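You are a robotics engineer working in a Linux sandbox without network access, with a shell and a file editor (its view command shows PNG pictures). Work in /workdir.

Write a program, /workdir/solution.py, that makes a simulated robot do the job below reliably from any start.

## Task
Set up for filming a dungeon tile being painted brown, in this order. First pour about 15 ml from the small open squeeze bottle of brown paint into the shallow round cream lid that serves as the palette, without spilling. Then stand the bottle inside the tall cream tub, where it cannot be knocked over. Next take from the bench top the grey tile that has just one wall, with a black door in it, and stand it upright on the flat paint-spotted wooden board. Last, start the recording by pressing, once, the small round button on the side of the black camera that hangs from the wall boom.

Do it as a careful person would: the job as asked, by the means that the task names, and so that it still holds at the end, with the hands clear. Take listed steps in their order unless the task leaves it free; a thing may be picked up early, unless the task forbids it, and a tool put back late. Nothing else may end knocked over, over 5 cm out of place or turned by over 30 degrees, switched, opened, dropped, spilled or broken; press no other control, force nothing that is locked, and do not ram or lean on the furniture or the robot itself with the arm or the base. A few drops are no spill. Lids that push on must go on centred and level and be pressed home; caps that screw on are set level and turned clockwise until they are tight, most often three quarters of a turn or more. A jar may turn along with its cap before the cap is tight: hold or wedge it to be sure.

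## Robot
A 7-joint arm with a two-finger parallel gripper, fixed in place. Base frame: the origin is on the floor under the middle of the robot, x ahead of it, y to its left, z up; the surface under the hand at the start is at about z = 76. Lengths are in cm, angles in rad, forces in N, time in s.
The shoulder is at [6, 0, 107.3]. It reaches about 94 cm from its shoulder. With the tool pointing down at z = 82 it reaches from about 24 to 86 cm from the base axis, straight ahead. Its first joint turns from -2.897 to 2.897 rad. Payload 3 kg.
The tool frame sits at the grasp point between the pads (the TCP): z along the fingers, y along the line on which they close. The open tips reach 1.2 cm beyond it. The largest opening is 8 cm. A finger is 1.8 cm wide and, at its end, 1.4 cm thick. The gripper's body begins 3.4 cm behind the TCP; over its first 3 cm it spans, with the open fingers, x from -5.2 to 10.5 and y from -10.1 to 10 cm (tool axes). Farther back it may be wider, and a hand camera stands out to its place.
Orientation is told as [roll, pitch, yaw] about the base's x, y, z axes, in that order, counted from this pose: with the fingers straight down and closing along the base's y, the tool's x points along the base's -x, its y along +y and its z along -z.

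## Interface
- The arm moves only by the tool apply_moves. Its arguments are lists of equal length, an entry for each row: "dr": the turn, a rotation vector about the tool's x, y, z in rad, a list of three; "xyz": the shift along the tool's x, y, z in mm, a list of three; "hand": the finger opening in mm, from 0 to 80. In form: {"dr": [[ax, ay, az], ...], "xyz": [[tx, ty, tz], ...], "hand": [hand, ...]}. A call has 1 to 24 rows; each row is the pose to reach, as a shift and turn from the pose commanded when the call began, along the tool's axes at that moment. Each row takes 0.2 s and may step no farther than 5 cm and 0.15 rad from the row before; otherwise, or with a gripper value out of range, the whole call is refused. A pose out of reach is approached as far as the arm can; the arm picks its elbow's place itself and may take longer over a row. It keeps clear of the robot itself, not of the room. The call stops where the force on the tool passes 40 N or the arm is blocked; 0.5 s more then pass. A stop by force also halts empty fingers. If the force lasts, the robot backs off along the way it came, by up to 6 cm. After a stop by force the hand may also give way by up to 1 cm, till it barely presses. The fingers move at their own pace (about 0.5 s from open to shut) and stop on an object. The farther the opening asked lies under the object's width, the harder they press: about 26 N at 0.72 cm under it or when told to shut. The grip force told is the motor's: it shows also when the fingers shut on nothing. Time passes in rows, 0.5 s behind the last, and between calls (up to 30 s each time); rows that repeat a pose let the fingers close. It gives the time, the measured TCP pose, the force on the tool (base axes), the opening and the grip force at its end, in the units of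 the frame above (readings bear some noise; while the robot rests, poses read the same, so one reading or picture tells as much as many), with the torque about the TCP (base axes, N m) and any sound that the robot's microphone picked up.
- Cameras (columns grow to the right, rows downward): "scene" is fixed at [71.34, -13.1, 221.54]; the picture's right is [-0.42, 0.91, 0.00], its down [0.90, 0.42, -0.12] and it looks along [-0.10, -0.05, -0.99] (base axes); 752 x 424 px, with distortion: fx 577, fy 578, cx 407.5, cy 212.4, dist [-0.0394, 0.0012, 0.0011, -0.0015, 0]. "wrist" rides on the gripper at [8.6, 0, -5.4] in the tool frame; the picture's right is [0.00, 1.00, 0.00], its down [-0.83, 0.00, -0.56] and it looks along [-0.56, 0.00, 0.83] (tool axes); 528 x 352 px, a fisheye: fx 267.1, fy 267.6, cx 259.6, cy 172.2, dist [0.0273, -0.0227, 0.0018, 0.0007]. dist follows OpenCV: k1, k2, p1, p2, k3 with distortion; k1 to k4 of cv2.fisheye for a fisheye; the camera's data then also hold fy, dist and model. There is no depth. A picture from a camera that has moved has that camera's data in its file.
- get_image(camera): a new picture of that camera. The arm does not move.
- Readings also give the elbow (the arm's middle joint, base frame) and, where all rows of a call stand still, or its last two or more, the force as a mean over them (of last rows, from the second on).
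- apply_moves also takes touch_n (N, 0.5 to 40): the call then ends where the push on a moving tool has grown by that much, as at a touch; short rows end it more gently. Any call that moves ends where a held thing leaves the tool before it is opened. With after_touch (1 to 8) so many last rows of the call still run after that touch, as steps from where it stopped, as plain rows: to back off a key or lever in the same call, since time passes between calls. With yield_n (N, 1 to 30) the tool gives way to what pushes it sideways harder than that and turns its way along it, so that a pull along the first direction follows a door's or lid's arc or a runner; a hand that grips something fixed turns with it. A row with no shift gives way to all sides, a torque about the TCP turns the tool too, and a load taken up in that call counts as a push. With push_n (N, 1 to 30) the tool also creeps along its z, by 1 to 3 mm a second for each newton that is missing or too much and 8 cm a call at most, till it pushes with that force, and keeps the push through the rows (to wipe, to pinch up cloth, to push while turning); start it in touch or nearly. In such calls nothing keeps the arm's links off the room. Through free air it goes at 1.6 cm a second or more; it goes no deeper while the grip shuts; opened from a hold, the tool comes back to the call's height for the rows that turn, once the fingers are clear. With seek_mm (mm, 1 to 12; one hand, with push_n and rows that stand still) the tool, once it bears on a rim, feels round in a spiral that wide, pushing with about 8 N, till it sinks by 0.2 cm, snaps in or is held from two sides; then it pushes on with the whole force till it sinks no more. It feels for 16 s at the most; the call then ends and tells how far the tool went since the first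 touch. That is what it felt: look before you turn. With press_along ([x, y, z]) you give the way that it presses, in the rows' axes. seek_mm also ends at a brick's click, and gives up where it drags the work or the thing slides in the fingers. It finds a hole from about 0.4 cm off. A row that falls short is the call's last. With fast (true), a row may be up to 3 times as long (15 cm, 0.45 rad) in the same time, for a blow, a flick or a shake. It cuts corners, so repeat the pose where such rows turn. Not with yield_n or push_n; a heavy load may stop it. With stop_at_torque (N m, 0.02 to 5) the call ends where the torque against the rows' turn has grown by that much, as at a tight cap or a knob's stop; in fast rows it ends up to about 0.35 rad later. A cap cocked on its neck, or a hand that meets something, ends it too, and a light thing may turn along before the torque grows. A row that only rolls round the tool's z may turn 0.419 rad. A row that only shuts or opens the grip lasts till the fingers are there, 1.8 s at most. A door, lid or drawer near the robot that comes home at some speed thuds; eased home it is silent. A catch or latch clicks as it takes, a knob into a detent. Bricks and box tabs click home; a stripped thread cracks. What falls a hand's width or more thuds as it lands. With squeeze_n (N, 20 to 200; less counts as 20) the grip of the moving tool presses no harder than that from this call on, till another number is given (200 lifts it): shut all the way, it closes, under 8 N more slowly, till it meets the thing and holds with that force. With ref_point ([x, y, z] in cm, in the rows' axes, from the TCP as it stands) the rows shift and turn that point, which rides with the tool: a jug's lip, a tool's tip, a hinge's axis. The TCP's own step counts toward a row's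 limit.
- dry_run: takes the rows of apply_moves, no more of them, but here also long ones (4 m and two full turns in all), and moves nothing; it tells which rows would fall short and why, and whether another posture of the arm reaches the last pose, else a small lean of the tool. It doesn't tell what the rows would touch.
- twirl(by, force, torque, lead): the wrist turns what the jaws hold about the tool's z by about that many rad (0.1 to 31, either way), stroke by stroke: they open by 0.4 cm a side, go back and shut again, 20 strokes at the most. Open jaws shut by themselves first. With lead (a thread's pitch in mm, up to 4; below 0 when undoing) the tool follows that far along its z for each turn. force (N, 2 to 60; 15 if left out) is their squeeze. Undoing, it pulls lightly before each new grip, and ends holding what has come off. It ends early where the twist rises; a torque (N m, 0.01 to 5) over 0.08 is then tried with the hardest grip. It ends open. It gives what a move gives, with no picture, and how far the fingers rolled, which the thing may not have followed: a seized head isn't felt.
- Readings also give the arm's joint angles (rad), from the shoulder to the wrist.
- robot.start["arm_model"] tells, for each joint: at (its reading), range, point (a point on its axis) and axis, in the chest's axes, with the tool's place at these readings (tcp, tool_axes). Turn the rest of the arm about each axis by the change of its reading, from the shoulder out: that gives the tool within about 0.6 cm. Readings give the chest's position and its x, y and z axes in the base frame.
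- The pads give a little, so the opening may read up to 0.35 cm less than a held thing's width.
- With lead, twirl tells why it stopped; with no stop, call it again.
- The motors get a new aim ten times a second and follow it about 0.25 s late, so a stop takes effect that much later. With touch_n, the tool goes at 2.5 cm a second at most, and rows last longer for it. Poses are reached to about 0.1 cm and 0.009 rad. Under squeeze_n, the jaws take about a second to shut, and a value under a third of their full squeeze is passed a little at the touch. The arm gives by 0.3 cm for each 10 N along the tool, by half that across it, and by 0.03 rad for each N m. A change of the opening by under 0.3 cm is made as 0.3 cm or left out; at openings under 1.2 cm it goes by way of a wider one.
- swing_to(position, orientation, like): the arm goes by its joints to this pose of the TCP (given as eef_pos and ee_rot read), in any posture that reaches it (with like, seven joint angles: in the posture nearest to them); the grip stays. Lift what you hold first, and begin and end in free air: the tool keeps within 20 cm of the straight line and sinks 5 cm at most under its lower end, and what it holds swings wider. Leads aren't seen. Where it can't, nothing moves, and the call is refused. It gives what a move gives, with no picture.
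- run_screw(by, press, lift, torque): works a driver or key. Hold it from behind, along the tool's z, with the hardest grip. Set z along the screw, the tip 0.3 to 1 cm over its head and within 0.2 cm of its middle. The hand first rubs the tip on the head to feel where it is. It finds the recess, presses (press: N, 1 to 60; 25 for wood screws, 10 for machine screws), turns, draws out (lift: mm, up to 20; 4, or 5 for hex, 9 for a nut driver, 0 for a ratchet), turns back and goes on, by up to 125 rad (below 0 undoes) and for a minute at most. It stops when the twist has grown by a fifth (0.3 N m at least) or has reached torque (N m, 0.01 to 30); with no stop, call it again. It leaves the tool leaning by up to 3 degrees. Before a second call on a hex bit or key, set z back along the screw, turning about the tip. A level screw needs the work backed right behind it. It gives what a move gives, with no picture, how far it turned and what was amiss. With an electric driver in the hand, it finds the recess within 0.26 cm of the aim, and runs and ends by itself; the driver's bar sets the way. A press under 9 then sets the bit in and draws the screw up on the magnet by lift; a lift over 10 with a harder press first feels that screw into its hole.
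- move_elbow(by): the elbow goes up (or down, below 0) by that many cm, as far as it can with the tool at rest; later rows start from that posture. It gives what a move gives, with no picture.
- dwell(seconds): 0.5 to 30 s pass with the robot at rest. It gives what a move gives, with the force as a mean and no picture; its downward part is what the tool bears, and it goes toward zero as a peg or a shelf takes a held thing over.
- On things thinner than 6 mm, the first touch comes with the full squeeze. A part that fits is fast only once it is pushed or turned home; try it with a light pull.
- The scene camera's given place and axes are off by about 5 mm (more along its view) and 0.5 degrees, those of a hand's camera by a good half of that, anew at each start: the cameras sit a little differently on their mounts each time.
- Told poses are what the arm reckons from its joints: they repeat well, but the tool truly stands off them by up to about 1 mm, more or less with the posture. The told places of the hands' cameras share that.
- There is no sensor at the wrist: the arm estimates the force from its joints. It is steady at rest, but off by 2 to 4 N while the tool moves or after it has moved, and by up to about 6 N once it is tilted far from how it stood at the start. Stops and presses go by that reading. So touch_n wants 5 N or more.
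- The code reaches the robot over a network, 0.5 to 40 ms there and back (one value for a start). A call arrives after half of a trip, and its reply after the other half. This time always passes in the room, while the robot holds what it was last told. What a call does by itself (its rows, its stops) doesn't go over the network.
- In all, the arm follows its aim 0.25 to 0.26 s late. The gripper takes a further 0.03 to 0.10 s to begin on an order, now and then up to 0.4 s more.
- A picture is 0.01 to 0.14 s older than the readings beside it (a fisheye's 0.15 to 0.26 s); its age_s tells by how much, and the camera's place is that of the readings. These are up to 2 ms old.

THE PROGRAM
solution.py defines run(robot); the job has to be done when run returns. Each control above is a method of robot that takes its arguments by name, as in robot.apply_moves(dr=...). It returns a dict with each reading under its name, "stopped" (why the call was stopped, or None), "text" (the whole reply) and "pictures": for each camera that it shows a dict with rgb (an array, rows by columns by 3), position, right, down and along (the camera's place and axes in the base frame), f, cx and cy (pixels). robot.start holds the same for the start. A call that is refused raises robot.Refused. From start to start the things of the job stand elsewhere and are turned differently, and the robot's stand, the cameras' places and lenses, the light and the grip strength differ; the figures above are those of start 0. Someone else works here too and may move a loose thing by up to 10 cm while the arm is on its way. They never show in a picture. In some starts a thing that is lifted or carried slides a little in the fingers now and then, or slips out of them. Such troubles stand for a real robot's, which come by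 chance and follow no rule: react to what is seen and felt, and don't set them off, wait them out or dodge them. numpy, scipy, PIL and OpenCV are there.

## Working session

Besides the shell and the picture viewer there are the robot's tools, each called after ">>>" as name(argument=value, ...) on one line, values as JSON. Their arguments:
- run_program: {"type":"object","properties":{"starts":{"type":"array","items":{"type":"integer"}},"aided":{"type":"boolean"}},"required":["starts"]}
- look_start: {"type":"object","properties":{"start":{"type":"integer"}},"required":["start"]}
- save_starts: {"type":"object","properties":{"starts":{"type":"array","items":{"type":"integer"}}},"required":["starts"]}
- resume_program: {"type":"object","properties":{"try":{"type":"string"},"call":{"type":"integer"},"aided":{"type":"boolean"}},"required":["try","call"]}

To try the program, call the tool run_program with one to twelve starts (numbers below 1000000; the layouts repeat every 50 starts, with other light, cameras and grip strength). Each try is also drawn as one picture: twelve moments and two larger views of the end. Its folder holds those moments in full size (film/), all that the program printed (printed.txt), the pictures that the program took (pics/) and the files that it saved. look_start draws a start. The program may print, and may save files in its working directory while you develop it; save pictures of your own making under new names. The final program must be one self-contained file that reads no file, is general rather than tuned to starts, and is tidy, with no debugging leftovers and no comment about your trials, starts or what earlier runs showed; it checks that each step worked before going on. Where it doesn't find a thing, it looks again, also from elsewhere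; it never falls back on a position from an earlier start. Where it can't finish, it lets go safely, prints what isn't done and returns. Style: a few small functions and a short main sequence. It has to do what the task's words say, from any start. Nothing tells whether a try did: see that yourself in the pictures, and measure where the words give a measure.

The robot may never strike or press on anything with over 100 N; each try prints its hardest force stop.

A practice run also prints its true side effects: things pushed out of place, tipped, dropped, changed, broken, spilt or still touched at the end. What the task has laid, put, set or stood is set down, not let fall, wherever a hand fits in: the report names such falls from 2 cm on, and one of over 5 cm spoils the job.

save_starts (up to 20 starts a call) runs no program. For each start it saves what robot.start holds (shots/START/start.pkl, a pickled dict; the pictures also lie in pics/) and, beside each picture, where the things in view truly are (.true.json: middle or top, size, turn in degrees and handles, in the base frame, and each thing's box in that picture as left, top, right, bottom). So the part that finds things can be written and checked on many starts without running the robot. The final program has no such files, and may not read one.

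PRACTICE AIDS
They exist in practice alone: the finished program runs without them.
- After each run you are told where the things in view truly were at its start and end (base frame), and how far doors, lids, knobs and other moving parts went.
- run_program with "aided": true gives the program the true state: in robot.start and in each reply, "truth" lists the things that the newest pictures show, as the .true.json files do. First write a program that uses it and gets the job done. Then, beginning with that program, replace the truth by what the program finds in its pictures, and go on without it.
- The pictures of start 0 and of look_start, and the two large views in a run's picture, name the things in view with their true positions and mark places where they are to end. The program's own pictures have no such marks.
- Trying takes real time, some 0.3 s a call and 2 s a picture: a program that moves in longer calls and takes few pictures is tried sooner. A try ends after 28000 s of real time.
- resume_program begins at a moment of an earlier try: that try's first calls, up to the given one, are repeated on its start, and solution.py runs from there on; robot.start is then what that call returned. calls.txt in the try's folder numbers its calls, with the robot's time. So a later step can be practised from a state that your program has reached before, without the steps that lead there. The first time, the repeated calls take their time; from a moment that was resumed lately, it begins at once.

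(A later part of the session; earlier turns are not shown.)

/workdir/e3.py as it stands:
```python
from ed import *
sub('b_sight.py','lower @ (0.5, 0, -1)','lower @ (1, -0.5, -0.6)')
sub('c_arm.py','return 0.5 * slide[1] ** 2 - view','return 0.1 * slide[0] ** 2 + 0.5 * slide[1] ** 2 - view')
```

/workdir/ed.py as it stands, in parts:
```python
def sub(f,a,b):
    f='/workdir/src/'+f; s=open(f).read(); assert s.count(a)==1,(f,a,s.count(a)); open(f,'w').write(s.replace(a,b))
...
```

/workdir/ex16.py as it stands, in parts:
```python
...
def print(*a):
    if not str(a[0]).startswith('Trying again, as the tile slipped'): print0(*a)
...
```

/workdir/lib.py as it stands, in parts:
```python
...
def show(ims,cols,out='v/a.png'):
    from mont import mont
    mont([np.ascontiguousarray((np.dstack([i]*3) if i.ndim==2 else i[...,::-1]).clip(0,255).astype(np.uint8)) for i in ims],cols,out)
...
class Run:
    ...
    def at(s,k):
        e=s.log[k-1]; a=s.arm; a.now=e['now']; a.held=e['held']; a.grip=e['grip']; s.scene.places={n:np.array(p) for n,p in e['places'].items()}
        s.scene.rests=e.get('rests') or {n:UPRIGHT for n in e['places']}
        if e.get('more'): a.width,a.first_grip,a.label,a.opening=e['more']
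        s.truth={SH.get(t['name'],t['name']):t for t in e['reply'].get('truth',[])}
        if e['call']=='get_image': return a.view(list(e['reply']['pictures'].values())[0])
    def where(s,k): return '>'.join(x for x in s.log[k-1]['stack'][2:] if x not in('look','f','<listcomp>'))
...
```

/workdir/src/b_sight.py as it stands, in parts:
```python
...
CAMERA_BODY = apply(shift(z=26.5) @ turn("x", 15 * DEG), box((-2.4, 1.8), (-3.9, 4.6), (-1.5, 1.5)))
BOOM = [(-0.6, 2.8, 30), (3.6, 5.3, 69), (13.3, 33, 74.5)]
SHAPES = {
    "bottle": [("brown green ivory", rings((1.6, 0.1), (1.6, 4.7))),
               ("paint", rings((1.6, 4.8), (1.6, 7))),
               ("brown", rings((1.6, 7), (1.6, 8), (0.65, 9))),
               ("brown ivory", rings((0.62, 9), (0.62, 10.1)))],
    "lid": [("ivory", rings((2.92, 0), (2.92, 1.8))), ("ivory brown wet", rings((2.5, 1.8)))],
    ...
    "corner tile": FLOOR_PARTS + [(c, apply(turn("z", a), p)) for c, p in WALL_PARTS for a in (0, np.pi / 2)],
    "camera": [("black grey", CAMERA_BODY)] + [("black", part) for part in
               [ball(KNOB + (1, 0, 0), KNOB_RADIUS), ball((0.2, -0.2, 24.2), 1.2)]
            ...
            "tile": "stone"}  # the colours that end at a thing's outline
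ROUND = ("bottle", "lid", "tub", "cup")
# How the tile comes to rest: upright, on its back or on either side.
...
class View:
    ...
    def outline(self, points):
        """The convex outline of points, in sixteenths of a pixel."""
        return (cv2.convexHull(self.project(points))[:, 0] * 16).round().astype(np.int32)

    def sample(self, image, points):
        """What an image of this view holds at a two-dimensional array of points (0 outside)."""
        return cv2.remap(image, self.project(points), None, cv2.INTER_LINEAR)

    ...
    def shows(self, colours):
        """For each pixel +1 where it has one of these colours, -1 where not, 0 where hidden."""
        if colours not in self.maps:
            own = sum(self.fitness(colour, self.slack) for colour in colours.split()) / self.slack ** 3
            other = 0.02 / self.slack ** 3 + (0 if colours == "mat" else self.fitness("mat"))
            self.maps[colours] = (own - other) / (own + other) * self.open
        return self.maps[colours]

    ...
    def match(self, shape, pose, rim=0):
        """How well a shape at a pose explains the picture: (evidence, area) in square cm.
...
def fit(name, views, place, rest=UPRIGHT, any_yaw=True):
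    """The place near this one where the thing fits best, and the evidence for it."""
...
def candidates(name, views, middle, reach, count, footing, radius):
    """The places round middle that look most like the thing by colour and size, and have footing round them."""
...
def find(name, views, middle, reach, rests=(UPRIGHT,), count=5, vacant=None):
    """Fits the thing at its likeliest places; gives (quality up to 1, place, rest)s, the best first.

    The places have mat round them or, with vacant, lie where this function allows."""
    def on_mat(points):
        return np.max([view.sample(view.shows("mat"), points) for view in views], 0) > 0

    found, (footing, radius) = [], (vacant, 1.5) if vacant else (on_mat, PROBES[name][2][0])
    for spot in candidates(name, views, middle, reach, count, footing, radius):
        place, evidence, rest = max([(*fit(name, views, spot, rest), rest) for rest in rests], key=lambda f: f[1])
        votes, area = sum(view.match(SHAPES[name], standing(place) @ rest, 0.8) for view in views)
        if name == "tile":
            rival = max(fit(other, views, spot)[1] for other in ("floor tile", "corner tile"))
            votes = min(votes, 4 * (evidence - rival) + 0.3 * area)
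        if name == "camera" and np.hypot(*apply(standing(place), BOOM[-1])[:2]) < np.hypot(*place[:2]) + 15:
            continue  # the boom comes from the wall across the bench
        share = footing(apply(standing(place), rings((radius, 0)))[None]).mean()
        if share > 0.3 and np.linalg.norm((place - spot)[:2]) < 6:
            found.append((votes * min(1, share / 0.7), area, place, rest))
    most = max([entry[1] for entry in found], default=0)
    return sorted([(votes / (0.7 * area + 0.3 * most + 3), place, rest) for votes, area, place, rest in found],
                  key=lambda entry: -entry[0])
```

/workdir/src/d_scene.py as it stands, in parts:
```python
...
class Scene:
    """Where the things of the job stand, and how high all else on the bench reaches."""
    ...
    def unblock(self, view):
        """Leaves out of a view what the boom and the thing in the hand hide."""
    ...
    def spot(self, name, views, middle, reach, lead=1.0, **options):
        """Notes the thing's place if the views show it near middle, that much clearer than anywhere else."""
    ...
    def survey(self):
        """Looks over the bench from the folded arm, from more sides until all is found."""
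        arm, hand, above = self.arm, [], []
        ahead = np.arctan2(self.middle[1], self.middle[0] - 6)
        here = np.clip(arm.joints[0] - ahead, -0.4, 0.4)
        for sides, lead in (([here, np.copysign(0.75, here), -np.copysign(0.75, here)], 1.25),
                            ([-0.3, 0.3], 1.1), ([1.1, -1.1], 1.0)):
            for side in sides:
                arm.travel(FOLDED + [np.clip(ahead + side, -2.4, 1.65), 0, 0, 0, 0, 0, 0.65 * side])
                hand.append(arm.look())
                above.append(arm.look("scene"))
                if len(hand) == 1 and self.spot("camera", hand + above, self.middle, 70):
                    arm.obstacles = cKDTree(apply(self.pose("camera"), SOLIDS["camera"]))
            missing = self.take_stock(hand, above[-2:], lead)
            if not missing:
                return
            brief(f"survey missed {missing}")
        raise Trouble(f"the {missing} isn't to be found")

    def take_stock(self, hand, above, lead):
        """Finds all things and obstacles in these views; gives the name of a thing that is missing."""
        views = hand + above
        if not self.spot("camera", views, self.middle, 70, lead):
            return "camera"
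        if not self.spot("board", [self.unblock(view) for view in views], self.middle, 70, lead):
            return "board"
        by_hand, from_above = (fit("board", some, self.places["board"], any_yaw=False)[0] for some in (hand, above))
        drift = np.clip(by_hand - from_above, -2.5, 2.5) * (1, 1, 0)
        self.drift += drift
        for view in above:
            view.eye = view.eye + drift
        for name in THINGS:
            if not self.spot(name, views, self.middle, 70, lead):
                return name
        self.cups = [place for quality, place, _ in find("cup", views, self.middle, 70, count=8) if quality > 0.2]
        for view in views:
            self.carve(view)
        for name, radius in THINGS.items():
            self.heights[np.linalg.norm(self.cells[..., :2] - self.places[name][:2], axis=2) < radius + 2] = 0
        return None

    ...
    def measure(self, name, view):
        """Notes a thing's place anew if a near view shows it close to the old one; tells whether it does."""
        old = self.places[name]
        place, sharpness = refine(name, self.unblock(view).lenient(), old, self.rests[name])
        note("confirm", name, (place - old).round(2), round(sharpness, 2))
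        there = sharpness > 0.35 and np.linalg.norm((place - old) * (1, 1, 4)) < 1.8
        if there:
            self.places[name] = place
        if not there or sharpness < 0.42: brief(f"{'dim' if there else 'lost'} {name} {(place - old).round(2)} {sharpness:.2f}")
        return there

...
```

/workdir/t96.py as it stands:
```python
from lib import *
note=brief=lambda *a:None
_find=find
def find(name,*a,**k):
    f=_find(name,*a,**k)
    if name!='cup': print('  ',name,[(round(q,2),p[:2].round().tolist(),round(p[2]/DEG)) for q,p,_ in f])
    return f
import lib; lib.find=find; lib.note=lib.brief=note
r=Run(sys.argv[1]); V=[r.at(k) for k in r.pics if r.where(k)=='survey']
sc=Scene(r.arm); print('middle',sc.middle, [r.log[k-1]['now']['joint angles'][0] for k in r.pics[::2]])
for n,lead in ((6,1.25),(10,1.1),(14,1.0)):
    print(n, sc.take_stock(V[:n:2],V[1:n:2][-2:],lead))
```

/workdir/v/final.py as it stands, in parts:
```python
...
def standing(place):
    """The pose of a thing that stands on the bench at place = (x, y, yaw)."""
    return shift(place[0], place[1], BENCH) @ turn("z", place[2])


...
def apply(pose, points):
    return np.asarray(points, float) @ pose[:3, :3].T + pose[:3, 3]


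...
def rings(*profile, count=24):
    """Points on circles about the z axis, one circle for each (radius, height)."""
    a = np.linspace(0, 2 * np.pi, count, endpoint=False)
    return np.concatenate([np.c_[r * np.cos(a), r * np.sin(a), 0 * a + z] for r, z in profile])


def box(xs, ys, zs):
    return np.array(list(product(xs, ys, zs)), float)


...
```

View /workdir/v/a.png

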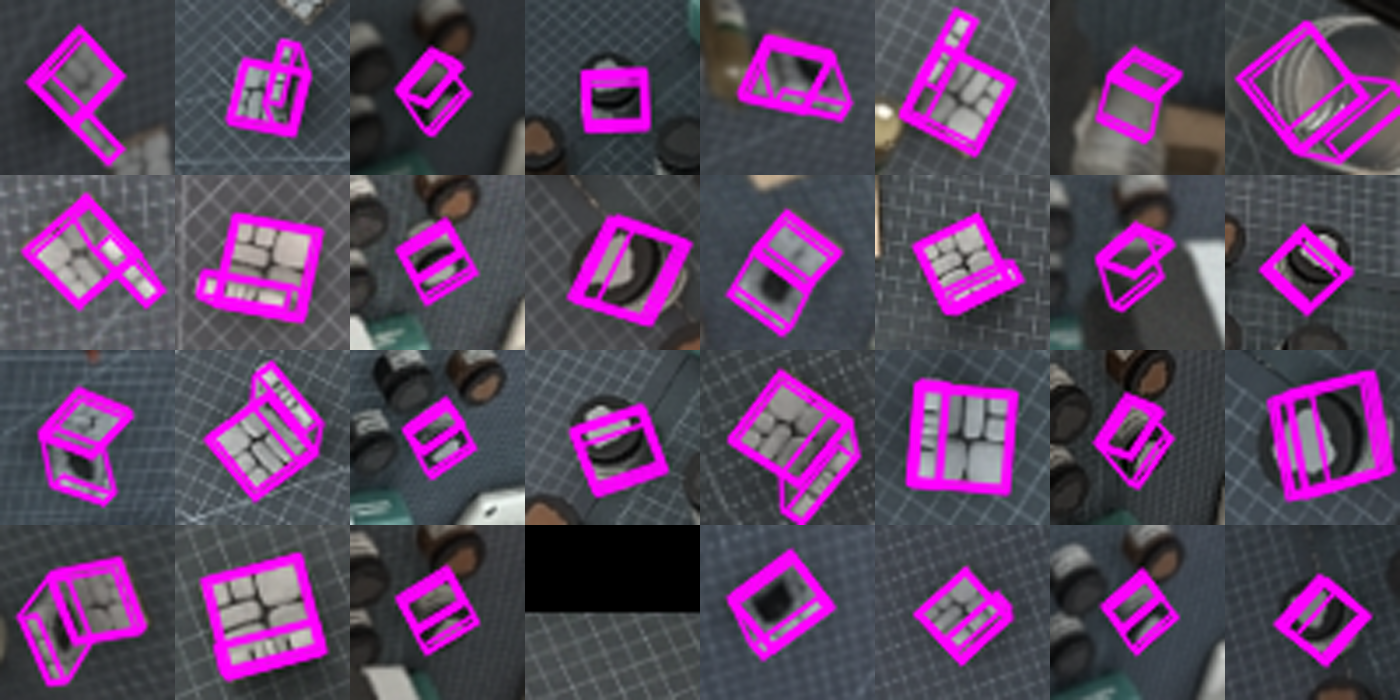

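```bash
cd /workdir && export OMP_NUM_THREADS=1 OPENBLAS_NUM_THREADS=1 && cat > t99.py <<'E'
from lib import *
note=brief=lambda *a:None
_find=find
SHAPES['pot']=[("grey black",rings((2.1,0),(2.1,4.2)))]
ROUND=ROUND+('pot',)
import lib; lib.ROUND=ROUND
DOOR=[("grey black", box((-2.55, 2.55), (-2.55, 2.55), (0.4, 0.85))),("grey", box((-2.3, 2.3), (-2.3, 2.3), [0.85])),("stone", box((1.15, 2.55), (-2.55, 2.55), (0.8, 5.8))),("stone black", box((1.15, 2.55), (-1.3, 1.3), (0.9, 4.3))),("grey", box((1.3, 2.4), (-2.4, 2.4), [5.8]))]
def find(name,views,*a,**k):
    f=_find(name,views,*a,**k)
    if name=='tile':
        for q,p,_ in f[:3]:
            e,a=sum(v.match(SHAPES['tile'],standing(p)) for v in views)
            pot=fit('pot',views,p)[1]; d=sum(v.match(DOOR,standing(p),0.8) for v in views)[0]
            g=sum(v.match([('stone',x) for c,x in SHAPES['tile'][:4]],standing(p)) for v in views)[0]
            print(f'   q {q:.2f} r {np.hypot(*p[:2]):.0f} e {e/a:.2f} pot {pot/a:.2f} door {d/a:.2f} stone {g/a:.2f}',end=' |')
        print()
    return f
lib.find=find; lib.note=lib.brief=note
for a in sys.argv[1:]:
    r=Run(a); V=[r.at(k) for k in r.pics if r.where(k)=='survey'][:6]
    print(a[9:],end=''); sc=Scene(r.arm); r.arm.held=None; sc.take_stock(V[::2],V[1::2][-2:],0.5)
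E
(python3 t99.py 056_start400 056_start402 059_start417 060_start423 060_start424 060_start425 059_start416 060_start438 059_start419 056_start409 > o1.txt &  for s in 420 427; do python3 t96.py 060_start$s | grep -v -e board -e lid -e tub; done; wait); cat o1.txt
```

```text
middle [43.71657131 25.96899318 76.        ] [0.723, 1.307, -0.134, 0.295, 0.929, 0.88, 0.927, 0.52, 0.461, 0.538, 0.572, 0.956, 0.524, 0.421, 0.894, 0.457, 0.398, 0.819, 0.374, 0.318, 0.794, 0.344, 1.042, 0.988, 1.065, 0.956, 0.927, 0.946]
   camera [(np.float64(0.11), [72.0, -26.0], 303), (np.float64(-0.0), [54.0, -35.0], 213), (np.float32(-0.06), [48.0, 82.0], 304)]
6 camera
   camera [(np.float32(0.54), [45.0, 6.0], 288), (np.float64(0.21), [24.0, -26.0], 268), (np.float64(0.01), [50.0, -27.0], 196)]
   bottle [(np.float32(0.57), [65.0, 39.0], 0), (np.float64(0.17), [53.0, -41.0], 0), (np.float64(-0.25), [88.0, 42.0], 0)]
   tile [(np.float32(0.56), [58.0, 24.0], 231), (np.float32(0.27), [94.0, 11.0], 360), (np.float32(0.21), [52.0, 0.0], 339), (np.float32(0.08), [58.0, -23.0], 136), (np.float32(-0.56), [53.0, 68.0], 282)]
10 None
   camera [(np.float64(0.31), [25.0, -27.0], 265), (np.float64(0.0), [51.0, -28.0], 199), (np.float64(-0.2), [45.0, 6.0], 286)]
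   bottle [(np.float32(0.57), [65.0, 39.0], 0), (np.float64(0.17), [53.0, -41.0], 0), (np.float64(-0.25), [88.0, 42.0], 0)]
   tile [(np.float32(0.56), [58.0, 24.0], 231), (np.float32(0.27), [94.0, 11.0], 360), (np.float32(0.21), [52.0, 0.0], 339), (np.float32(0.08), [58.0, -23.0], 136), (np.float32(-0.56), [53.0, 68.0], 282)]
14 None
middle [25.97760102 53.58179237 76.        ] [0.843, 0.457, 1.59, 0.913, 1.464, 1.253, 1.175, 0.211, 0.305, 0.229, 0.401, 0.187, 0.431, 0.44, 0.298, 1.955, 1.62, 0.949, 0.857, 0.412, 1.18, 1.299, 1.593, 1.019, 1.618, 1.281, 1.297, 1.185, 1.33, 1.822, 1.19, 1.192]
   camera [(np.float64(0.34), [-1.0, 109.0], 326), (np.float32(0.28), [35.0, 44.0], 331), (np.float64(0.24), [74.0, 34.0], 21), (np.float32(0.2), [12.0, 95.0], 25)]
6 camera
   camera [(np.float32(0.38), [35.0, 43.0], 335), (np.float64(0.16), [74.0, 34.0], 21), (np.float32(0.16), [12.0, 95.0], 26)]
   bottle [(np.float32(0.48), [41.0, 78.0], 0), (np.float64(0.31), [31.0, 79.0], 0), (np.float64(0.29), [73.0, 16.0], 0), (np.float64(-0.06), [56.0, 43.0], 0)]
   tile [(np.float32(0.5), [6.0, 76.0], 109), (np.float32(0.22), [43.0, 44.0], 21), (np.float32(0.09), [65.0, 81.0], 241), (np.float32(-0.43), [-4.0, 93.0], 21)]
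10 None
   camera [(np.float64(0.14), [74.0, 33.0], 13), (np.float64(-0.14), [35.0, 43.0], 331), (np.float64(-0.27), [69.0, 21.0], 269)]
14 camera
400   q 0.50 r 60 e 0.71 pot 0.48 door 0.70 stone 0.76 |   q 0.40 r 99 e 0.45 pot 0.59 door 0.33 stone 0.27 |   q 0.13 r 88 e 0.18 pot 0.48 door 0.04 stone 0.07 |
402   q 0.37 r 69 e 0.44 pot 0.32 door 0.43 stone 0.47 |   q 0.29 r 105 e 0.49 pot 0.40 door 0.48 stone 0.66 |   q 0.24 r 62 e 0.74 pot 0.51 door 0.74 stone 0.73 |
417   q 0.39 r 55 e 0.67 pot 0.46 door 0.68 stone 0.71 |   q 0.36 r 102 e 0.48 pot 0.72 door 0.34 stone 0.35 |   q 0.02 r 80 e 0.68 pot 0.50 door 0.66 stone 0.66 |
423   q 0.41 r 78 e 0.75 pot 0.52 door 0.76 stone 0.77 |   q 0.35 r 103 e 0.41 pot 0.62 door 0.32 stone 0.28 |   q 0.09 r 92 e 0.71 pot 0.56 door 0.69 stone 0.71 |
424   q 0.51 r 80 e 0.66 pot 0.51 door 0.68 stone 0.69 |   q 0.36 r 103 e 0.39 pot 0.62 door 0.28 stone 0.19 |   q 0.21 r 68 e 0.69 pot 0.51 door 0.68 stone 0.63 |
425   q 0.50 r 48 e 0.71 pot 0.48 door 0.72 stone 0.72 |   q 0.44 r 89 e 0.48 pot 0.70 door 0.40 stone 0.38 |   q 0.35 r 79 e 0.39 pot 0.65 door 0.29 stone 0.28 |
416   q 0.56 r 63 e 0.68 pot 0.48 door 0.69 stone 0.70 |   q 0.38 r 98 e 0.49 pot 0.64 door 0.40 stone 0.32 |   q 0.15 r 86 e 0.72 pot 0.54 door 0.68 stone 0.68 |
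438   q 0.57 r 59 e 0.70 pot 0.51 door 0.75 stone 0.70 |   q 0.36 r 98 e 0.41 pot 0.61 door 0.35 stone 0.32 |   q 0.09 r 88 e 0.14 pot 0.44 door 0.03 stone 0.14 |
419   q 0.44 r 69 e 0.75 pot 0.51 door 0.65 stone 0.72 |   q 0.15 r 101 e 0.16 pot 0.43 door 0.08 stone 0.04 |   q 0.12 r 68 e 0.70 pot 0.49 door 0.67 stone 0.65 |
409   q 0.49 r 79 e 0.58 pot 0.46 door 0.61 stone 0.59 |   q 0.15 r 87 e 0.19 pot 0.50 door 0.04 stone 0.05 |   q 0.15 r 97 e 0.15 pot 0.44 door 0.05 stone 0.00 |
```

```bash
cd /workdir && export OMP_NUM_THREADS=1 OPENBLAS_NUM_THREADS=1 && cat > t100.py <<'E'
from lib import *
note=brief=lambda *a:None
ims=[]
for a in sys.argv[1:]:
    r=Run(a); p=r.log[-1]['places']['camera']; V=[r.at(k) for k in r.pics if r.where(k)=='survey'][:6]
    print(a,p,[ (v.match(SHAPES['camera'],standing(p),0.8).round(),v.match(SHAPES['camera'],standing(p))[0].round()) for v in V])
    for v in V[::2]+V[-1:]:
        im=v.camera['rgb'].copy(); im[v.open==0]//=2
        im[v.open==0,0]+=60
        for c,q in SHAPES['camera']: cv2.polylines(im,[v.outline(apply(standing(p),q))],True,(255,0,255),1,cv2.LINE_4,4)
        ims.append(cv2.resize(im,(480,300)))
show(ims,4)
E
python3 t100.py 060_start420 060_start427 060_start412
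```

```text
060_start420 [44.95088279  5.55975049 -1.25899694] [(array([54., 81.], dtype=float32), np.float32(59.0)), (array([43., 77.], dtype=float32), np.float32(46.0)), (array([ 3., 16.], dtype=float32), np.float32(3.0)), (array([43., 77.], dtype=float32), np.float32(45.0)), (array([20., 73.], dtype=float32), np.float32(21.0)), (array([43., 77.], dtype=float32), np.float32(46.0))]
060_start427 [35.07760102 43.38179237  5.84778714] [(array([36., 70.], dtype=float32), np.float32(36.0)), (array([ 25., 132.], dtype=float32), np.float32(32.0)), (array([11., 24.], dtype=float32), np.float32(11.0)), (array([ 23., 132.], dtype=float32), np.float32(30.0)), (array([33., 41.], dtype=float32), np.float32(33.0)), (array([ 23., 132.], dtype=float32), np.float32(31.0))]
060_start412 [ 54.82488798 -24.46937334  -1.30004901] [(array([35., 75.], dtype=float32), np.float32(38.0)), (array([23., 99.], dtype=float32), np.float32(39.0)), (array([ 3., 13.], dtype=float32), np.float32(6.0)), (array([24., 99.], dtype=float32), np.float32(40.0)), (array([43., 83.], dtype=float32), np.float32(49.0)), (array([23., 99.], dtype=float32), np.float32(39.0))]
```

View /workdir/v/a.png

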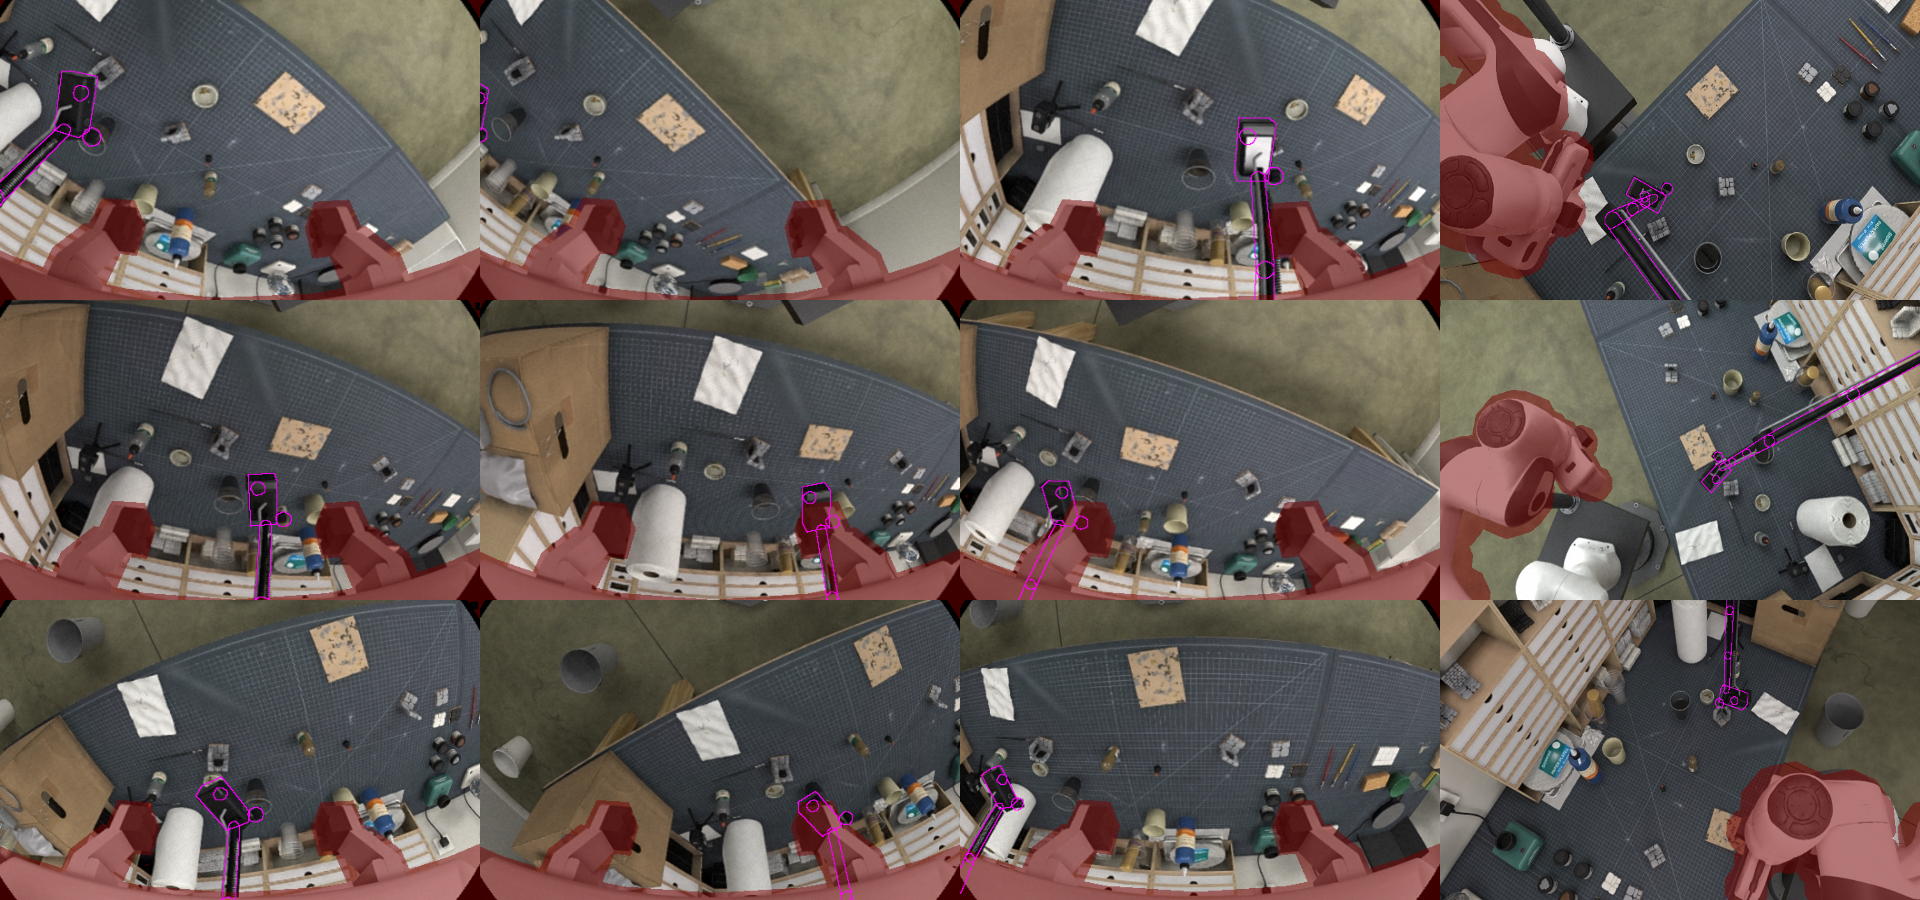

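```bash
cd /workdir && export OMP_NUM_THREADS=1 OPENBLAS_NUM_THREADS=1 && cat > t101.py <<'E'
from lib import *
import lib
note=brief=lib.note=lib.brief=lambda *a:None
F=list({g[14:]:g for g in sorted(g for a in sys.argv[2:] for g in glob.glob(f'runs/{a}*'))}.values())[int(sys.argv[1])::2]
base=list(SHAPES['camera'])
for f in F:
    r=Run(f[5:]); V=[r.at(k) for k in r.pics if r.where(k)=='survey'][:6]; T=r.log[-1]['places']['camera'][:2]
    views=V[::2]+V[1::2][-2:]; sc=Scene(r.arm); out=f'{f[5:8]} {f[14:]:>3} r{np.hypot(*T):.0f}'
    c=candidates('camera',views,sc.middle,70,12,lambda p:np.max([v.sample(v.shows('mat'),p) for v in views],0)>0,7.5)
    out+=' rank '+str([k for k,p in enumerate(c) if np.linalg.norm(p[:2]-T)<6][:1])
    for shape in (base,[('black grey',p) for c,p in base]):
        SHAPES['camera']=shape
        fo=find('camera',views,sc.middle,70,count=9)
        t=max([q for q,p,_ in fo if np.linalg.norm(p[:2]-T)<4],default=0)
        o=max([(q,np.hypot(*p[:2])) for q,p,_ in fo if np.linalg.norm(p[:2]-T)>=4],default=(0,0))
        out+=f' | {t*100:.0f}/{o[0]*100:.0f}@{o[1]:.0f}'
    print(out,flush=True)
E
time (python3 t101.py 0 055 056 059 060 > o1.txt & python3 t101.py 1 055 056 059 060 > o2.txt; wait); cat o1.txt o2.txt | sort
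```

```text
055  21 r63 rank [0] | 55/-21@71 | 67/0@0
055  22 r60 rank [0] | 41/37@93 | 57/31@72
055  26 r81 rank [0] | 68/18@88 | 56/24@87
055  27 r55 rank [0] | 53/17@99 | 61/36@76
055  36 r65 rank [0] | 63/19@102 | 74/-1@84
055  37 r75 rank [0] | 57/38@94 | 72/59@94
055  38 r77 rank [0] | 32/28@96 | 38/16@89
056 400 r78 rank [0] | 69/21@99 | 80/43@107
056 401 r79 rank [0] | 57/25@83 | 70/51@83
056 402 r55 rank [0] | 45/17@72 | 51/20@70
056 403 r74 rank [0] | 45/9@86 | 59/17@84
056 404 r81 rank [0] | 71/-1@69 | 75/9@79
056 405 r56 rank [1] | 60/-11@59 | 71/22@99
056 406 r77 rank [0] | 68/1@75 | 59/8@81
056 407 r78 rank [0] | 64/5@90 | 66/46@81
056 408 r60 rank [0] | 58/16@99 | 73/21@76
056 409 r78 rank [0] | 52/15@90 | 67/23@96
059 410 r72 rank [0] | 58/0@89 | 0/51@95
059 411 r65 rank [1] | 52/-14@103 | 67/48@94
059 413 r74 rank [0] | 71/12@84 | 78/19@85
059 414 r78 rank [0] | 69/28@84 | 70/13@87
059 415 r55 rank [0] | 60/31@83 | 70/49@74
059 416 r78 rank [0] | 58/21@98 | 65/43@92
059 417 r72 rank [0] | 67/44@95 | 74/64@93
059 418 r81 rank [0] | 60/-10@90 | 74/1@99
059 419 r60 rank [1] | 57/2@83 | 71/58@93
060 412 r60 rank [0] | 45/21@89 | 57/16@107
060 420 r45 rank [5] | 50/7@61 | 59/30@59
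060 422 r60 rank [0] | 57/4@75 | 65/16@96
060 423 r84 rank [0] | 43/-2@81 | 61/29@89
060 424 r60 rank [0] | 68/33@105 | 76/56@85
060 425 r70 rank [0] | 58/34@98 | 60/38@94
060 427 r56 rank [0] | 28/34@109 | 50/52@81
060 429 r78 rank [0] | 67/-10@76 | 74/10@103
060 434 r55 rank [0] | 64/0@0 | 74/39@74
060 438 r78 rank [0] | 70/-33@86 | 76/55@104
real	5m57.246s
user	11m5.278s
sys	0m2.814s
```

```bash
cd /workdir && export OMP_NUM_THREADS=1 OPENBLAS_NUM_THREADS=1 && cat ed.py && cat > /tmp/e.py <<'E'
from ed import *
sub('b_sight.py','''    "camera": [("black grey", CAMERA_BODY)]''','''    "paint pot": [("grey black", rings((2.1, 0), (2.1, 4.2)))],
    "camera": [("black grey", CAMERA_BODY)]''')
sub('b_sight.py','ROUND = ("bottle", "lid", "tub", "cup")','ROUND = ("bottle", "lid", "tub", "cup", "paint pot")')
sub('b_sight.py','for other in ("floor tile", "corner tile"))','for other in ("floor tile", "corner tile", "paint pot"))')
sub('b_sight.py','''        if name == "camera" and np.hypot(*apply(standing(place), BOOM[-1])[:2]) < np.hypot(*place[:2]) + 15:
            continue  # the boom comes from the wall across the bench
''','''        if name == "camera":  # it hangs within reach, and its boom comes from the wall across the bench
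            near, far = np.hypot(*place[:2]), np.hypot(*apply(standing(place), BOOM[-1])[:2])
            votes *= np.clip((110 - near) / 25, 0, 1) * (far > near + 15)
''')
sub('d_scene.py','''        arm, hand, above = self.arm, [], []
''','''        arm, hand, above, missing = self.arm, [], [], "camera"
''')
sub('d_scene.py','([-0.3, 0.3], 1.1), ([1.1, -1.1], 1.0)):','([-0.3, 0.3], 1.1), ([1.1, -1.1], 0.85)):')
sub('d_scene.py','''            missing = self.take_stock(hand, above[-2:], lead)
''','''            if missing != "camera" or self.spot("camera", hand + above[-2:], self.middle, 70, lead, count=9):
                missing = self.take_stock(hand, above[-2:], lead)
''')
sub('d_scene.py','''        """Finds all things and obstacles in these views; gives the name of a thing that is missing."""
        views = hand + above
        if not self.spot("camera", views, self.middle, 70, lead):
            return "camera"
        if not self.spot("board", [self.unblock(view) for view in views], self.middle, 70, lead):
''','''        """Finds the things and obstacles on the bench in these views; gives the name of one that is missing."""
        views = [self.unblock(view) for view in hand + above]
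        if not self.spot("board", views, self.middle, 70, lead):
''')
E
PYTHONPATH=. python3 /tmp/e.py; grep -n "def survey" -A 36 src/d_scene.py
```

```text
def sub(f,a,b):
    f='/workdir/src/'+f; s=open(f).read(); assert s.count(a)==1,(f,a,s.count(a)); open(f,'w').write(s.replace(a,b))
def cut(f,a,b,new):
    f='/workdir/src/'+f; s=open(f).read(); i=s.index(a); j=s.index(b,i) if b else len(s); open(f,'w').write(s[:i]+new+s[j:])
104:    def survey(self):
105-        """Looks over the bench from the folded arm, from more sides until all is found."""
106-        arm, hand, above, missing = self.arm, [], [], "camera"
107-        ahead = np.arctan2(self.middle[1], self.middle[0] - 6)
108-        here = np.clip(arm.joints[0] - ahead, -0.4, 0.4)
109-        for sides, lead in (([here, np.copysign(0.75, here), -np.copysign(0.75, here)], 1.25),
110-                            ([-0.3, 0.3], 1.1), ([1.1, -1.1], 0.85)):
111-            for side in sides:
112-                arm.travel(FOLDED + [np.clip(ahead + side, -2.4, 1.65), 0, 0, 0, 0, 0, 0.65 * side])
113-                hand.append(arm.look())
114-                above.append(arm.look("scene"))
115-                if len(hand) == 1 and self.spot("camera", hand + above, self.middle, 70):
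116-                    arm.obstacles = cKDTree(apply(self.pose("camera"), SOLIDS["camera"]))
117-            if missing != "camera" or self.spot("camera", hand + above[-2:], self.middle, 70, lead, count=9):
118-                missing = self.take_stock(hand, above[-2:], lead)
119-            if not missing:
120-                return
121-            brief(f"survey missed {missing}")
122-        raise Trouble(f"the {missing} isn't to be found")
123-
124-    def take_stock(self, hand, above, lead):
125-        """Finds the things and obstacles on the bench in these views; gives the name of one that is missing."""
126-        views = [self.unblock(view) for view in hand + above]
127-        if not self.spot("board", views, self.middle, 70, lead):
128-            return "board"
129-        by_hand, from_above = (fit("board", some, self.places["board"], any_yaw=False)[0] for some in (hand, above))
130-        drift = np.clip(by_hand - from_above, -2.5, 2.5) * (1, 1, 0)
131-        self.drift += drift
132-        for view in above:
133-            view.eye = view.eye + drift
134-        for name in THINGS:
135-            if not self.spot(name, views, self.middle, 70, lead):
136-                return name
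137-        self.cups = [place for quality, place, _ in find("cup", views, self.middle, 70, count=8) if quality > 0.2]
138-        for view in views:
139-            self.carve(view)
140-        for name, radius in THINGS.items():
```

```bash
cd /workdir && export OMP_NUM_THREADS=1 OPENBLAS_NUM_THREADS=1 && cat > /tmp/e.py <<'E'
from ed import *
sub('d_scene.py','''        drift = np.clip(by_hand - from_above, -2.5, 2.5) * (1, 1, 0)
        self.drift += drift
        for view in above:
            view.eye = view.eye + drift
''','''        self.drift = np.clip(by_hand - from_above, -2.5, 2.5) * (1, 1, 0)
        for view in above:
            view.eye = view.eye + self.drift
''')
sub('d_scene.py','''        there = sharpness > 0.35 and np.linalg.norm''','''        least = 0.35 if self.rests[name][2, 2] > 0.9 else 0.2  # a lying tile is seen against the robot's grey stand
        there = sharpness > least and np.linalg.norm''')
E
PYTHONPATH=. python3 /tmp/e.py; for s in 422 424; do cat runs/060_start$s/printed.txt | cut -c1-1500; grep -n -e slide -e inhand runs/060_start$s/notes.txt | tail -22 | cut -c1-70 | paste - - ; done; cat t81.py t82.py t64.py
```

```text
Trying again, as the tile slipped out of the fingers.
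Trying again, as no clear way for the arm.
Trying again, as no clear way for the arm.
Stopped, as no clear way for the arm. Not done: stand the tile on the board; start the recording
tight | REFUSED swing_to it found no way there; nothing moved | tight | (87.0/86) | ml 8.6/49/0.8 | ml 6.1/53 | ml 3.6/58 | (89.4/89) | ml 17.7/66 | SLID bottle 116 [ 0.3 -0.   0.2  8.7] | follow [0.  0.  0.5 7.3] -0.37 | SLID bottle 118 [-0.1  0.  -0.4  0.8] | follow [ 0.   0.1  0.7 -9.2] -0.27 | MOVED cream mixing tub [68.8 61.7 80. ]->[69.1 62.3 80. ] tilt 0 call 126 | STOP 137 travel the held thing left the tool; the commanded pose is now the measured one | found tile [25.  37.8 78.6] up [-1.  0.  0.] | MOVED earth stone paint bottle [69.1 62.6 81.6]->[69.4 63.5 81.5] tilt 0 call 165 | tight | tight | tight | tight | tight | tight | tight | tight | tight | tight | tight | tight | tight | tight | tight | tight | STOP 182 let_go stopped in row 10: the force on the tool changed by as much as was asked; t | cpu 106
25:inhand 69 [ 0.01 -0.01 -0.17 -0.13]	26:slide [ 0.   -0.21 -0.1  -0.55] -0.42
29:inhand 80 [ 0.07  0.06 -0.12 -0.13]	30:slide [ 0.   -0.02  0.09 -0.33] -0.36
33:inhand 84 [-0.06  0.1  -0.22 -0.1 ]	34:slide [ 0.   -0.09  0.11 -0.71] -0.36
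37:inhand 93 [-0.2   0.03 -0.22 -0.11]	38:slide [ 0.   -0.19 -0.05  0.25] -0.46
41:inhand 95 [-0.    0.07 -0.2  -0.02]	42:slide [ 0.   -0.21 -0.05  0.12] -0.43
44:inhand 98 [ 0.04  0.01 -0.16 -0.02]	45:slide [ 0.   -0.2  -0.02  0.05] -0.45
47:inhand 100 [ 0.02  0.01 -0.16 -0.03]	48:slide [ 0.   -0.21 -0.02 -0.03] -0.45
51:inhand 105 [-0.04  0.03 -0.16  0.01]	52:slide [ 0.   -0.19 -0.06  0.1 ] -0.45
55:inhand 116 [ 0.28 -0.03  0.16  1.09]	57:slide [0.   0.04 0.55 7.34] -0.37
60:inhand 118 [-0.08  0.   -0.37  0.1 ]	62:slide [ 0.    0.14  0.68 -9.17] -0.27
78:inhand 176 [-0.17 -0.01  0.05 -0.74]	79:inhand 180 [-0.2  -0.01  0.06 -0.75]
Trying again, as no clear way for the arm.
follow [0.  0.2 0.2 2.8] -0.38 | (86.9/87) | follow [0.  0.2 0.2 7.1] -0.35 | ml 1.5/42 | ml 9.5/59 | follow [0.  0.1 0.2 8.9] -0.45 | (88.1/87) | ml 6.9/45 | ml 11.4/44 | follow [ 0.  -0.   0.3 14.2] -0.45 | ml 13.0/65 | follow [ 0.  -0.1  0.4 -2.4] -0.26 | MOVED cream mixing tub [73.  57.1 80. ]->[73.7 57.8 80. ] tilt 0 call 95 | MOVED single doorway tile [51.6 61.1 78.9]->[53.9 54.5 78.9] tilt 0 call 102 | lost tile [ 0.5  -2.55  0.07] 0.16 | found tile [57.3 55.9 78.6] up [-1.  0.  0.] | tight | MOVED earth stone paint bottle [74.  57.7 81.6]->[74.6 58.6 81.5] tilt 0 call 125 | tight | tight | tight | dim tile [ 0.14 -0.16  0.  ] 0.39 | button [ 54.75  24.99 103.62] yaw -29 q 0.96 | depth [-0.05 -0.07  0.05] click | cpu 70
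24:inhand 50 [ 0.08 -0.02 -0.13  0.07]	25:slide [0.   0.05 0.35 6.35] -0.46
28:inhand 56 [-0.14  0.04 -0.13 -0.36]	29:slide [0.   0.11 0.21 8.87] -0.45
33:inhand 58 [ 0.03 -0.   -0.04 -0.36]	34:slide [ 0.    0.14  0.21 10.97] -0.46
36:inhand 61 [ 0.17 -0.01 -0.1  -0.14]	37:slide [ 0.    0.16  0.22 11.05] -0.49
39:inhand 63 [ 0.16 -0.01 -0.1  -0.13]	40:slide [ 0.    0.15  0.22 10.98] -0.49
43:inhand 68 [ 0.05 -0.   -0.05 -0.12]	44:slide [ 0.    0.1   0.22 12.  ] -0.44
47:inhand 74 [ 0.08  0.04 -0.16  0.05]	48:slide [ 0.    0.13  0.35 11.44] -0.36
51:inhand 82 [-0.04 -0.02 -0.12 -0.37]	52:slide [ 0.   -0.    0.34 14.2 ] -0.45
56:inhand 85 [ 0.07  0.04 -0.17 -0.02]	57:slide [0.00e+00 1.00e-02 2.90e-01 1.48e+01] -0.46
59:inhand 87 [ 0.17  0.03 -0.17 -0.02]	60:slide [ 0.   -0.14  0.41 -2.4 ] -0.26
80:inhand 139 [ 0.48 -0.   -0.79 11.25]	82:inhand 141 [ 0.47 -0.04 -0.74 11.24]
from lib import *
note=brief=lambda *a:None
ims=[]
for f,ks in eval(sys.argv[1]):
    r=Run(f)
    if ks is None: ks=[k for k in r.pics if r.log[k-1]['now']['finger_gap']<3.5 and r.log[k-1]['now']['finger_gap']>2.6]; print(f,ks); continue
    for k in ks:
        v=r.at(k); im=cv2.resize((v.rgb*1.3).clip(0,255).astype(np.uint8),None,fx=2,fy=2,interpolation=cv2.INTER_CUBIC); g=r.log[k]['grip']; P=r.arm.pose@np.linalg.inv(g)
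        for z in (4.75,0.75,0.05): 
            for p in v.project(apply(P,rings((1.6,z),count=120)[30:91:5])): cv2.circle(im,tuple((p*2+0.5).round().astype(int).tolist()),1,(255,0,255),-1)
        c=im[60:620,370:680].copy(); cv2.putText(c,f"{f[9:]} {k} est {np.degrees(np.arccos(P[2,2])):.1f} true {r.truth.get('bottle',{}).get('tilt')}",(5,14),0,0.5,(255,255,0)); ims.append(c)
if ims: show(ims,5)
from lib import *
D=pickle.load(open('v/inhand.pkl','rb'))
class V(View):
    def __init__(s,e):
        s.camera=e['cam']; s.eye=e['eye']; s.axes=np.array([s.camera[k] for k in('right','down','along')]); s.rgb=s.camera['rgb'].astype(np.float32)
def label(v,b,ub):
    c=np.log(v.sample(v.rgb,apply(b,LABEL))+8).reshape(3,2,-1,3); up,lo,ft=c[:,0]-c[:,1]
    e=np.tanh(2.5*np.array([up@(1,-1,-ub),lo@(-0.5,0,1),ft[:,0]]))
    return e[:3 if b[2,3]<BENCH+0.8 and b[2,2]>0.995 else 2].mean()
Z=np.linspace(0.8,6.2,28); ST=np.array([1,-1])[:,None,None,None]*np.array((0.03,0.07))[:,None]+1.6
def flanks(v,b):
    eye=(v.eye-b[:3,3])@b[:3,:3]
    a=np.arctan2(eye[1],eye[0])+np.array([-1,1])[:,None,None]*np.arccos(1.6/np.hypot(*eye[:2]))
    P=np.stack(np.broadcast_arrays(ST*np.cos(a),ST*np.sin(a),Z),-1)
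    c=np.log(v.sample(v.rgb,apply(b,P.reshape(2,-1,3)))+8)
    return np.tanh(1.5*np.linalg.norm(c[0]-c[1],axis=1)).mean()
def track(seq,ub=0,k=0,w=0,px=1):
    out=[]
    for e in seq:
        v=V(e); T=e['T']
        if e['first']: first=shift(z=8)@leaning(0,np.arccos(-T[2,2])); last=np.zeros(4); ranges=(np.arange(-1.2,1.3,0.2),(-0.15,0.15),np.arange(-0.3,0.4,0.1),[0])
        else: ranges=([0],(-0.15,0.15),np.arange(-0.4,1.5,0.2),np.arange(-9,40,3)*DEG)
        kk=0 if e['first'] else k
        grip=lambda s:shift(s[0]+kk*s[2],s[1],s[2])@first@turn('y',s[3])
        mis=lambda s:0.1*s[0]**2+0.5*s[1]**2+0.3*(s[3]-last[3])**2-label(v,T@np.linalg.inv(grip(s)),ub)
        S=np.array(list(product(*ranges))); vals=np.array([mis(s) for s in S]); st=S[vals.argmin()]
        b=minimize(mis,st,method='Nelder-Mead',options={'initial_simplex':[st,*st+np.diag(np.ptp(S,axis=0)/20)],'xatol':2e-3})
        far=(abs(S[:,3]-b.x[3])>6*DEG)|(abs(S[:,0]-b.x[0])>0.6); rival=vals[far].min(); x=b.x; g=grip(x)
        if w:
            G=lambda s:grip(x+s[:4]*(1,1,1,0 if e['first'] else 1))@turn('x',s[4])
            def mis2(s):
                P=T@np.linalg.inv(G(s)); return px*s[0]**2*(not e['first'])-label(v,P,ub)-w*flanks(v,P)
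            st=min(([dx,dy,0,0,dr] for dx in(0,) for dy in(-0.15,-0.075,0,0.075,0.15) for dr in(-0.03,-0.015,0,0.015,0.03)),key=lambda s:mis2(np.array(s))); st=np.array(st,float)
            s=minimize(mis2,st,method='Nelder-Mead',options={'initial_simplex':[st,*st+np.diag([0.12,0.04,0.04,0.015,0.01])],'xatol':2e-3}).x
            x=x+s[:4]*(1,1,1,0 if e['first'] else 1)
        g=grip(x*(1,0,1,1))
        if e['first']: first=g
        else: last=x
        P=T@np.linalg.inv(g); t=e['t']
        out.append((e['k'],np.degrees(np.arccos(min(1,P[2,2])))-t['tilt'],np.linalg.norm(apply(P,(0,0,5.05))-t['centre']),b.fun,rival,x[3]/DEG,'watch' in e['where'] and 'pour' in e['where'] and t['tilt']>78,x[2]))
    return np.array(out)
if __name__=='__main__':
  for opt in eval(sys.argv[1]):
    R=[(f,track(s,**opt)) for f,s in D if s]
    A=np.concatenate([r for _,r in R]); w=(A[:,6]>0)&(A[:,2]<0.75); sl=w&((A[:,5]>3)|(A[:,7]>0.25))
    print(opt,'gross',int((A[:,2]>0.75).sum()),'tilt still',A[w&~sl,1].mean().round(2),A[w&~sl,1].std().round(2),'slid',A[sl,1].mean().round(2),A[sl,1].std().round(2),'range',A[w,1].min().round(1),A[w,1].max().round(1),'score',np.percentile(-A[:,3],[0,2,50]).round(2),'margin',np.percentile(A[:,4]-A[:,3],[0,2,10,50]).round(2))
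    print('   ',[(f,r[r[:,2]>0.75,0].astype(int).tolist()[:5]) for f,r in R if (r[:,2]>0.75).any()],flush=True)
# cache: every wrist picture of a gripped bottle, with the tool's pose and the truth
from lib import *
D=[]
for f in sorted(g for a in ('035','039','051','052','053','054') for g in glob.glob(f'runs/{a}*')):
    r=Run(f[5:]); seq=None
    for k in r.pics:
        e=r.log[k-1]; first=r.where(k).endswith('hold_bottle>take') and e['now']['finger_gap']<3.5
        if not(first or (e['held']=='bottle' and e['args']['camera']=='wrist' and e['now']['finger_gap']>2.6)): continue
        v=r.at(k); t=r.truth.get('bottle')
        if first: seq=[]; D.append((f[5:],seq))
        if t is None or seq is None: continue
        seq.append(dict(k=k,first=first,cam={**v.camera},eye=v.eye,T=r.arm.pose,t=t,where=r.where(k),after=r.log[k-2]['call']))
pickle.dump(D,open('v/inhand.pkl','wb')); print(len(D),sum(len(s) for _,s in D)); print(D[-1][1][3]['t'])
```

```bash
cd /workdir && export OMP_NUM_THREADS=1 OPENBLAS_NUM_THREADS=1 && python3 t81.py "[('060_start422',[105,116,118]),('060_start424',[85,87])]"
```

```text
(no output)
```

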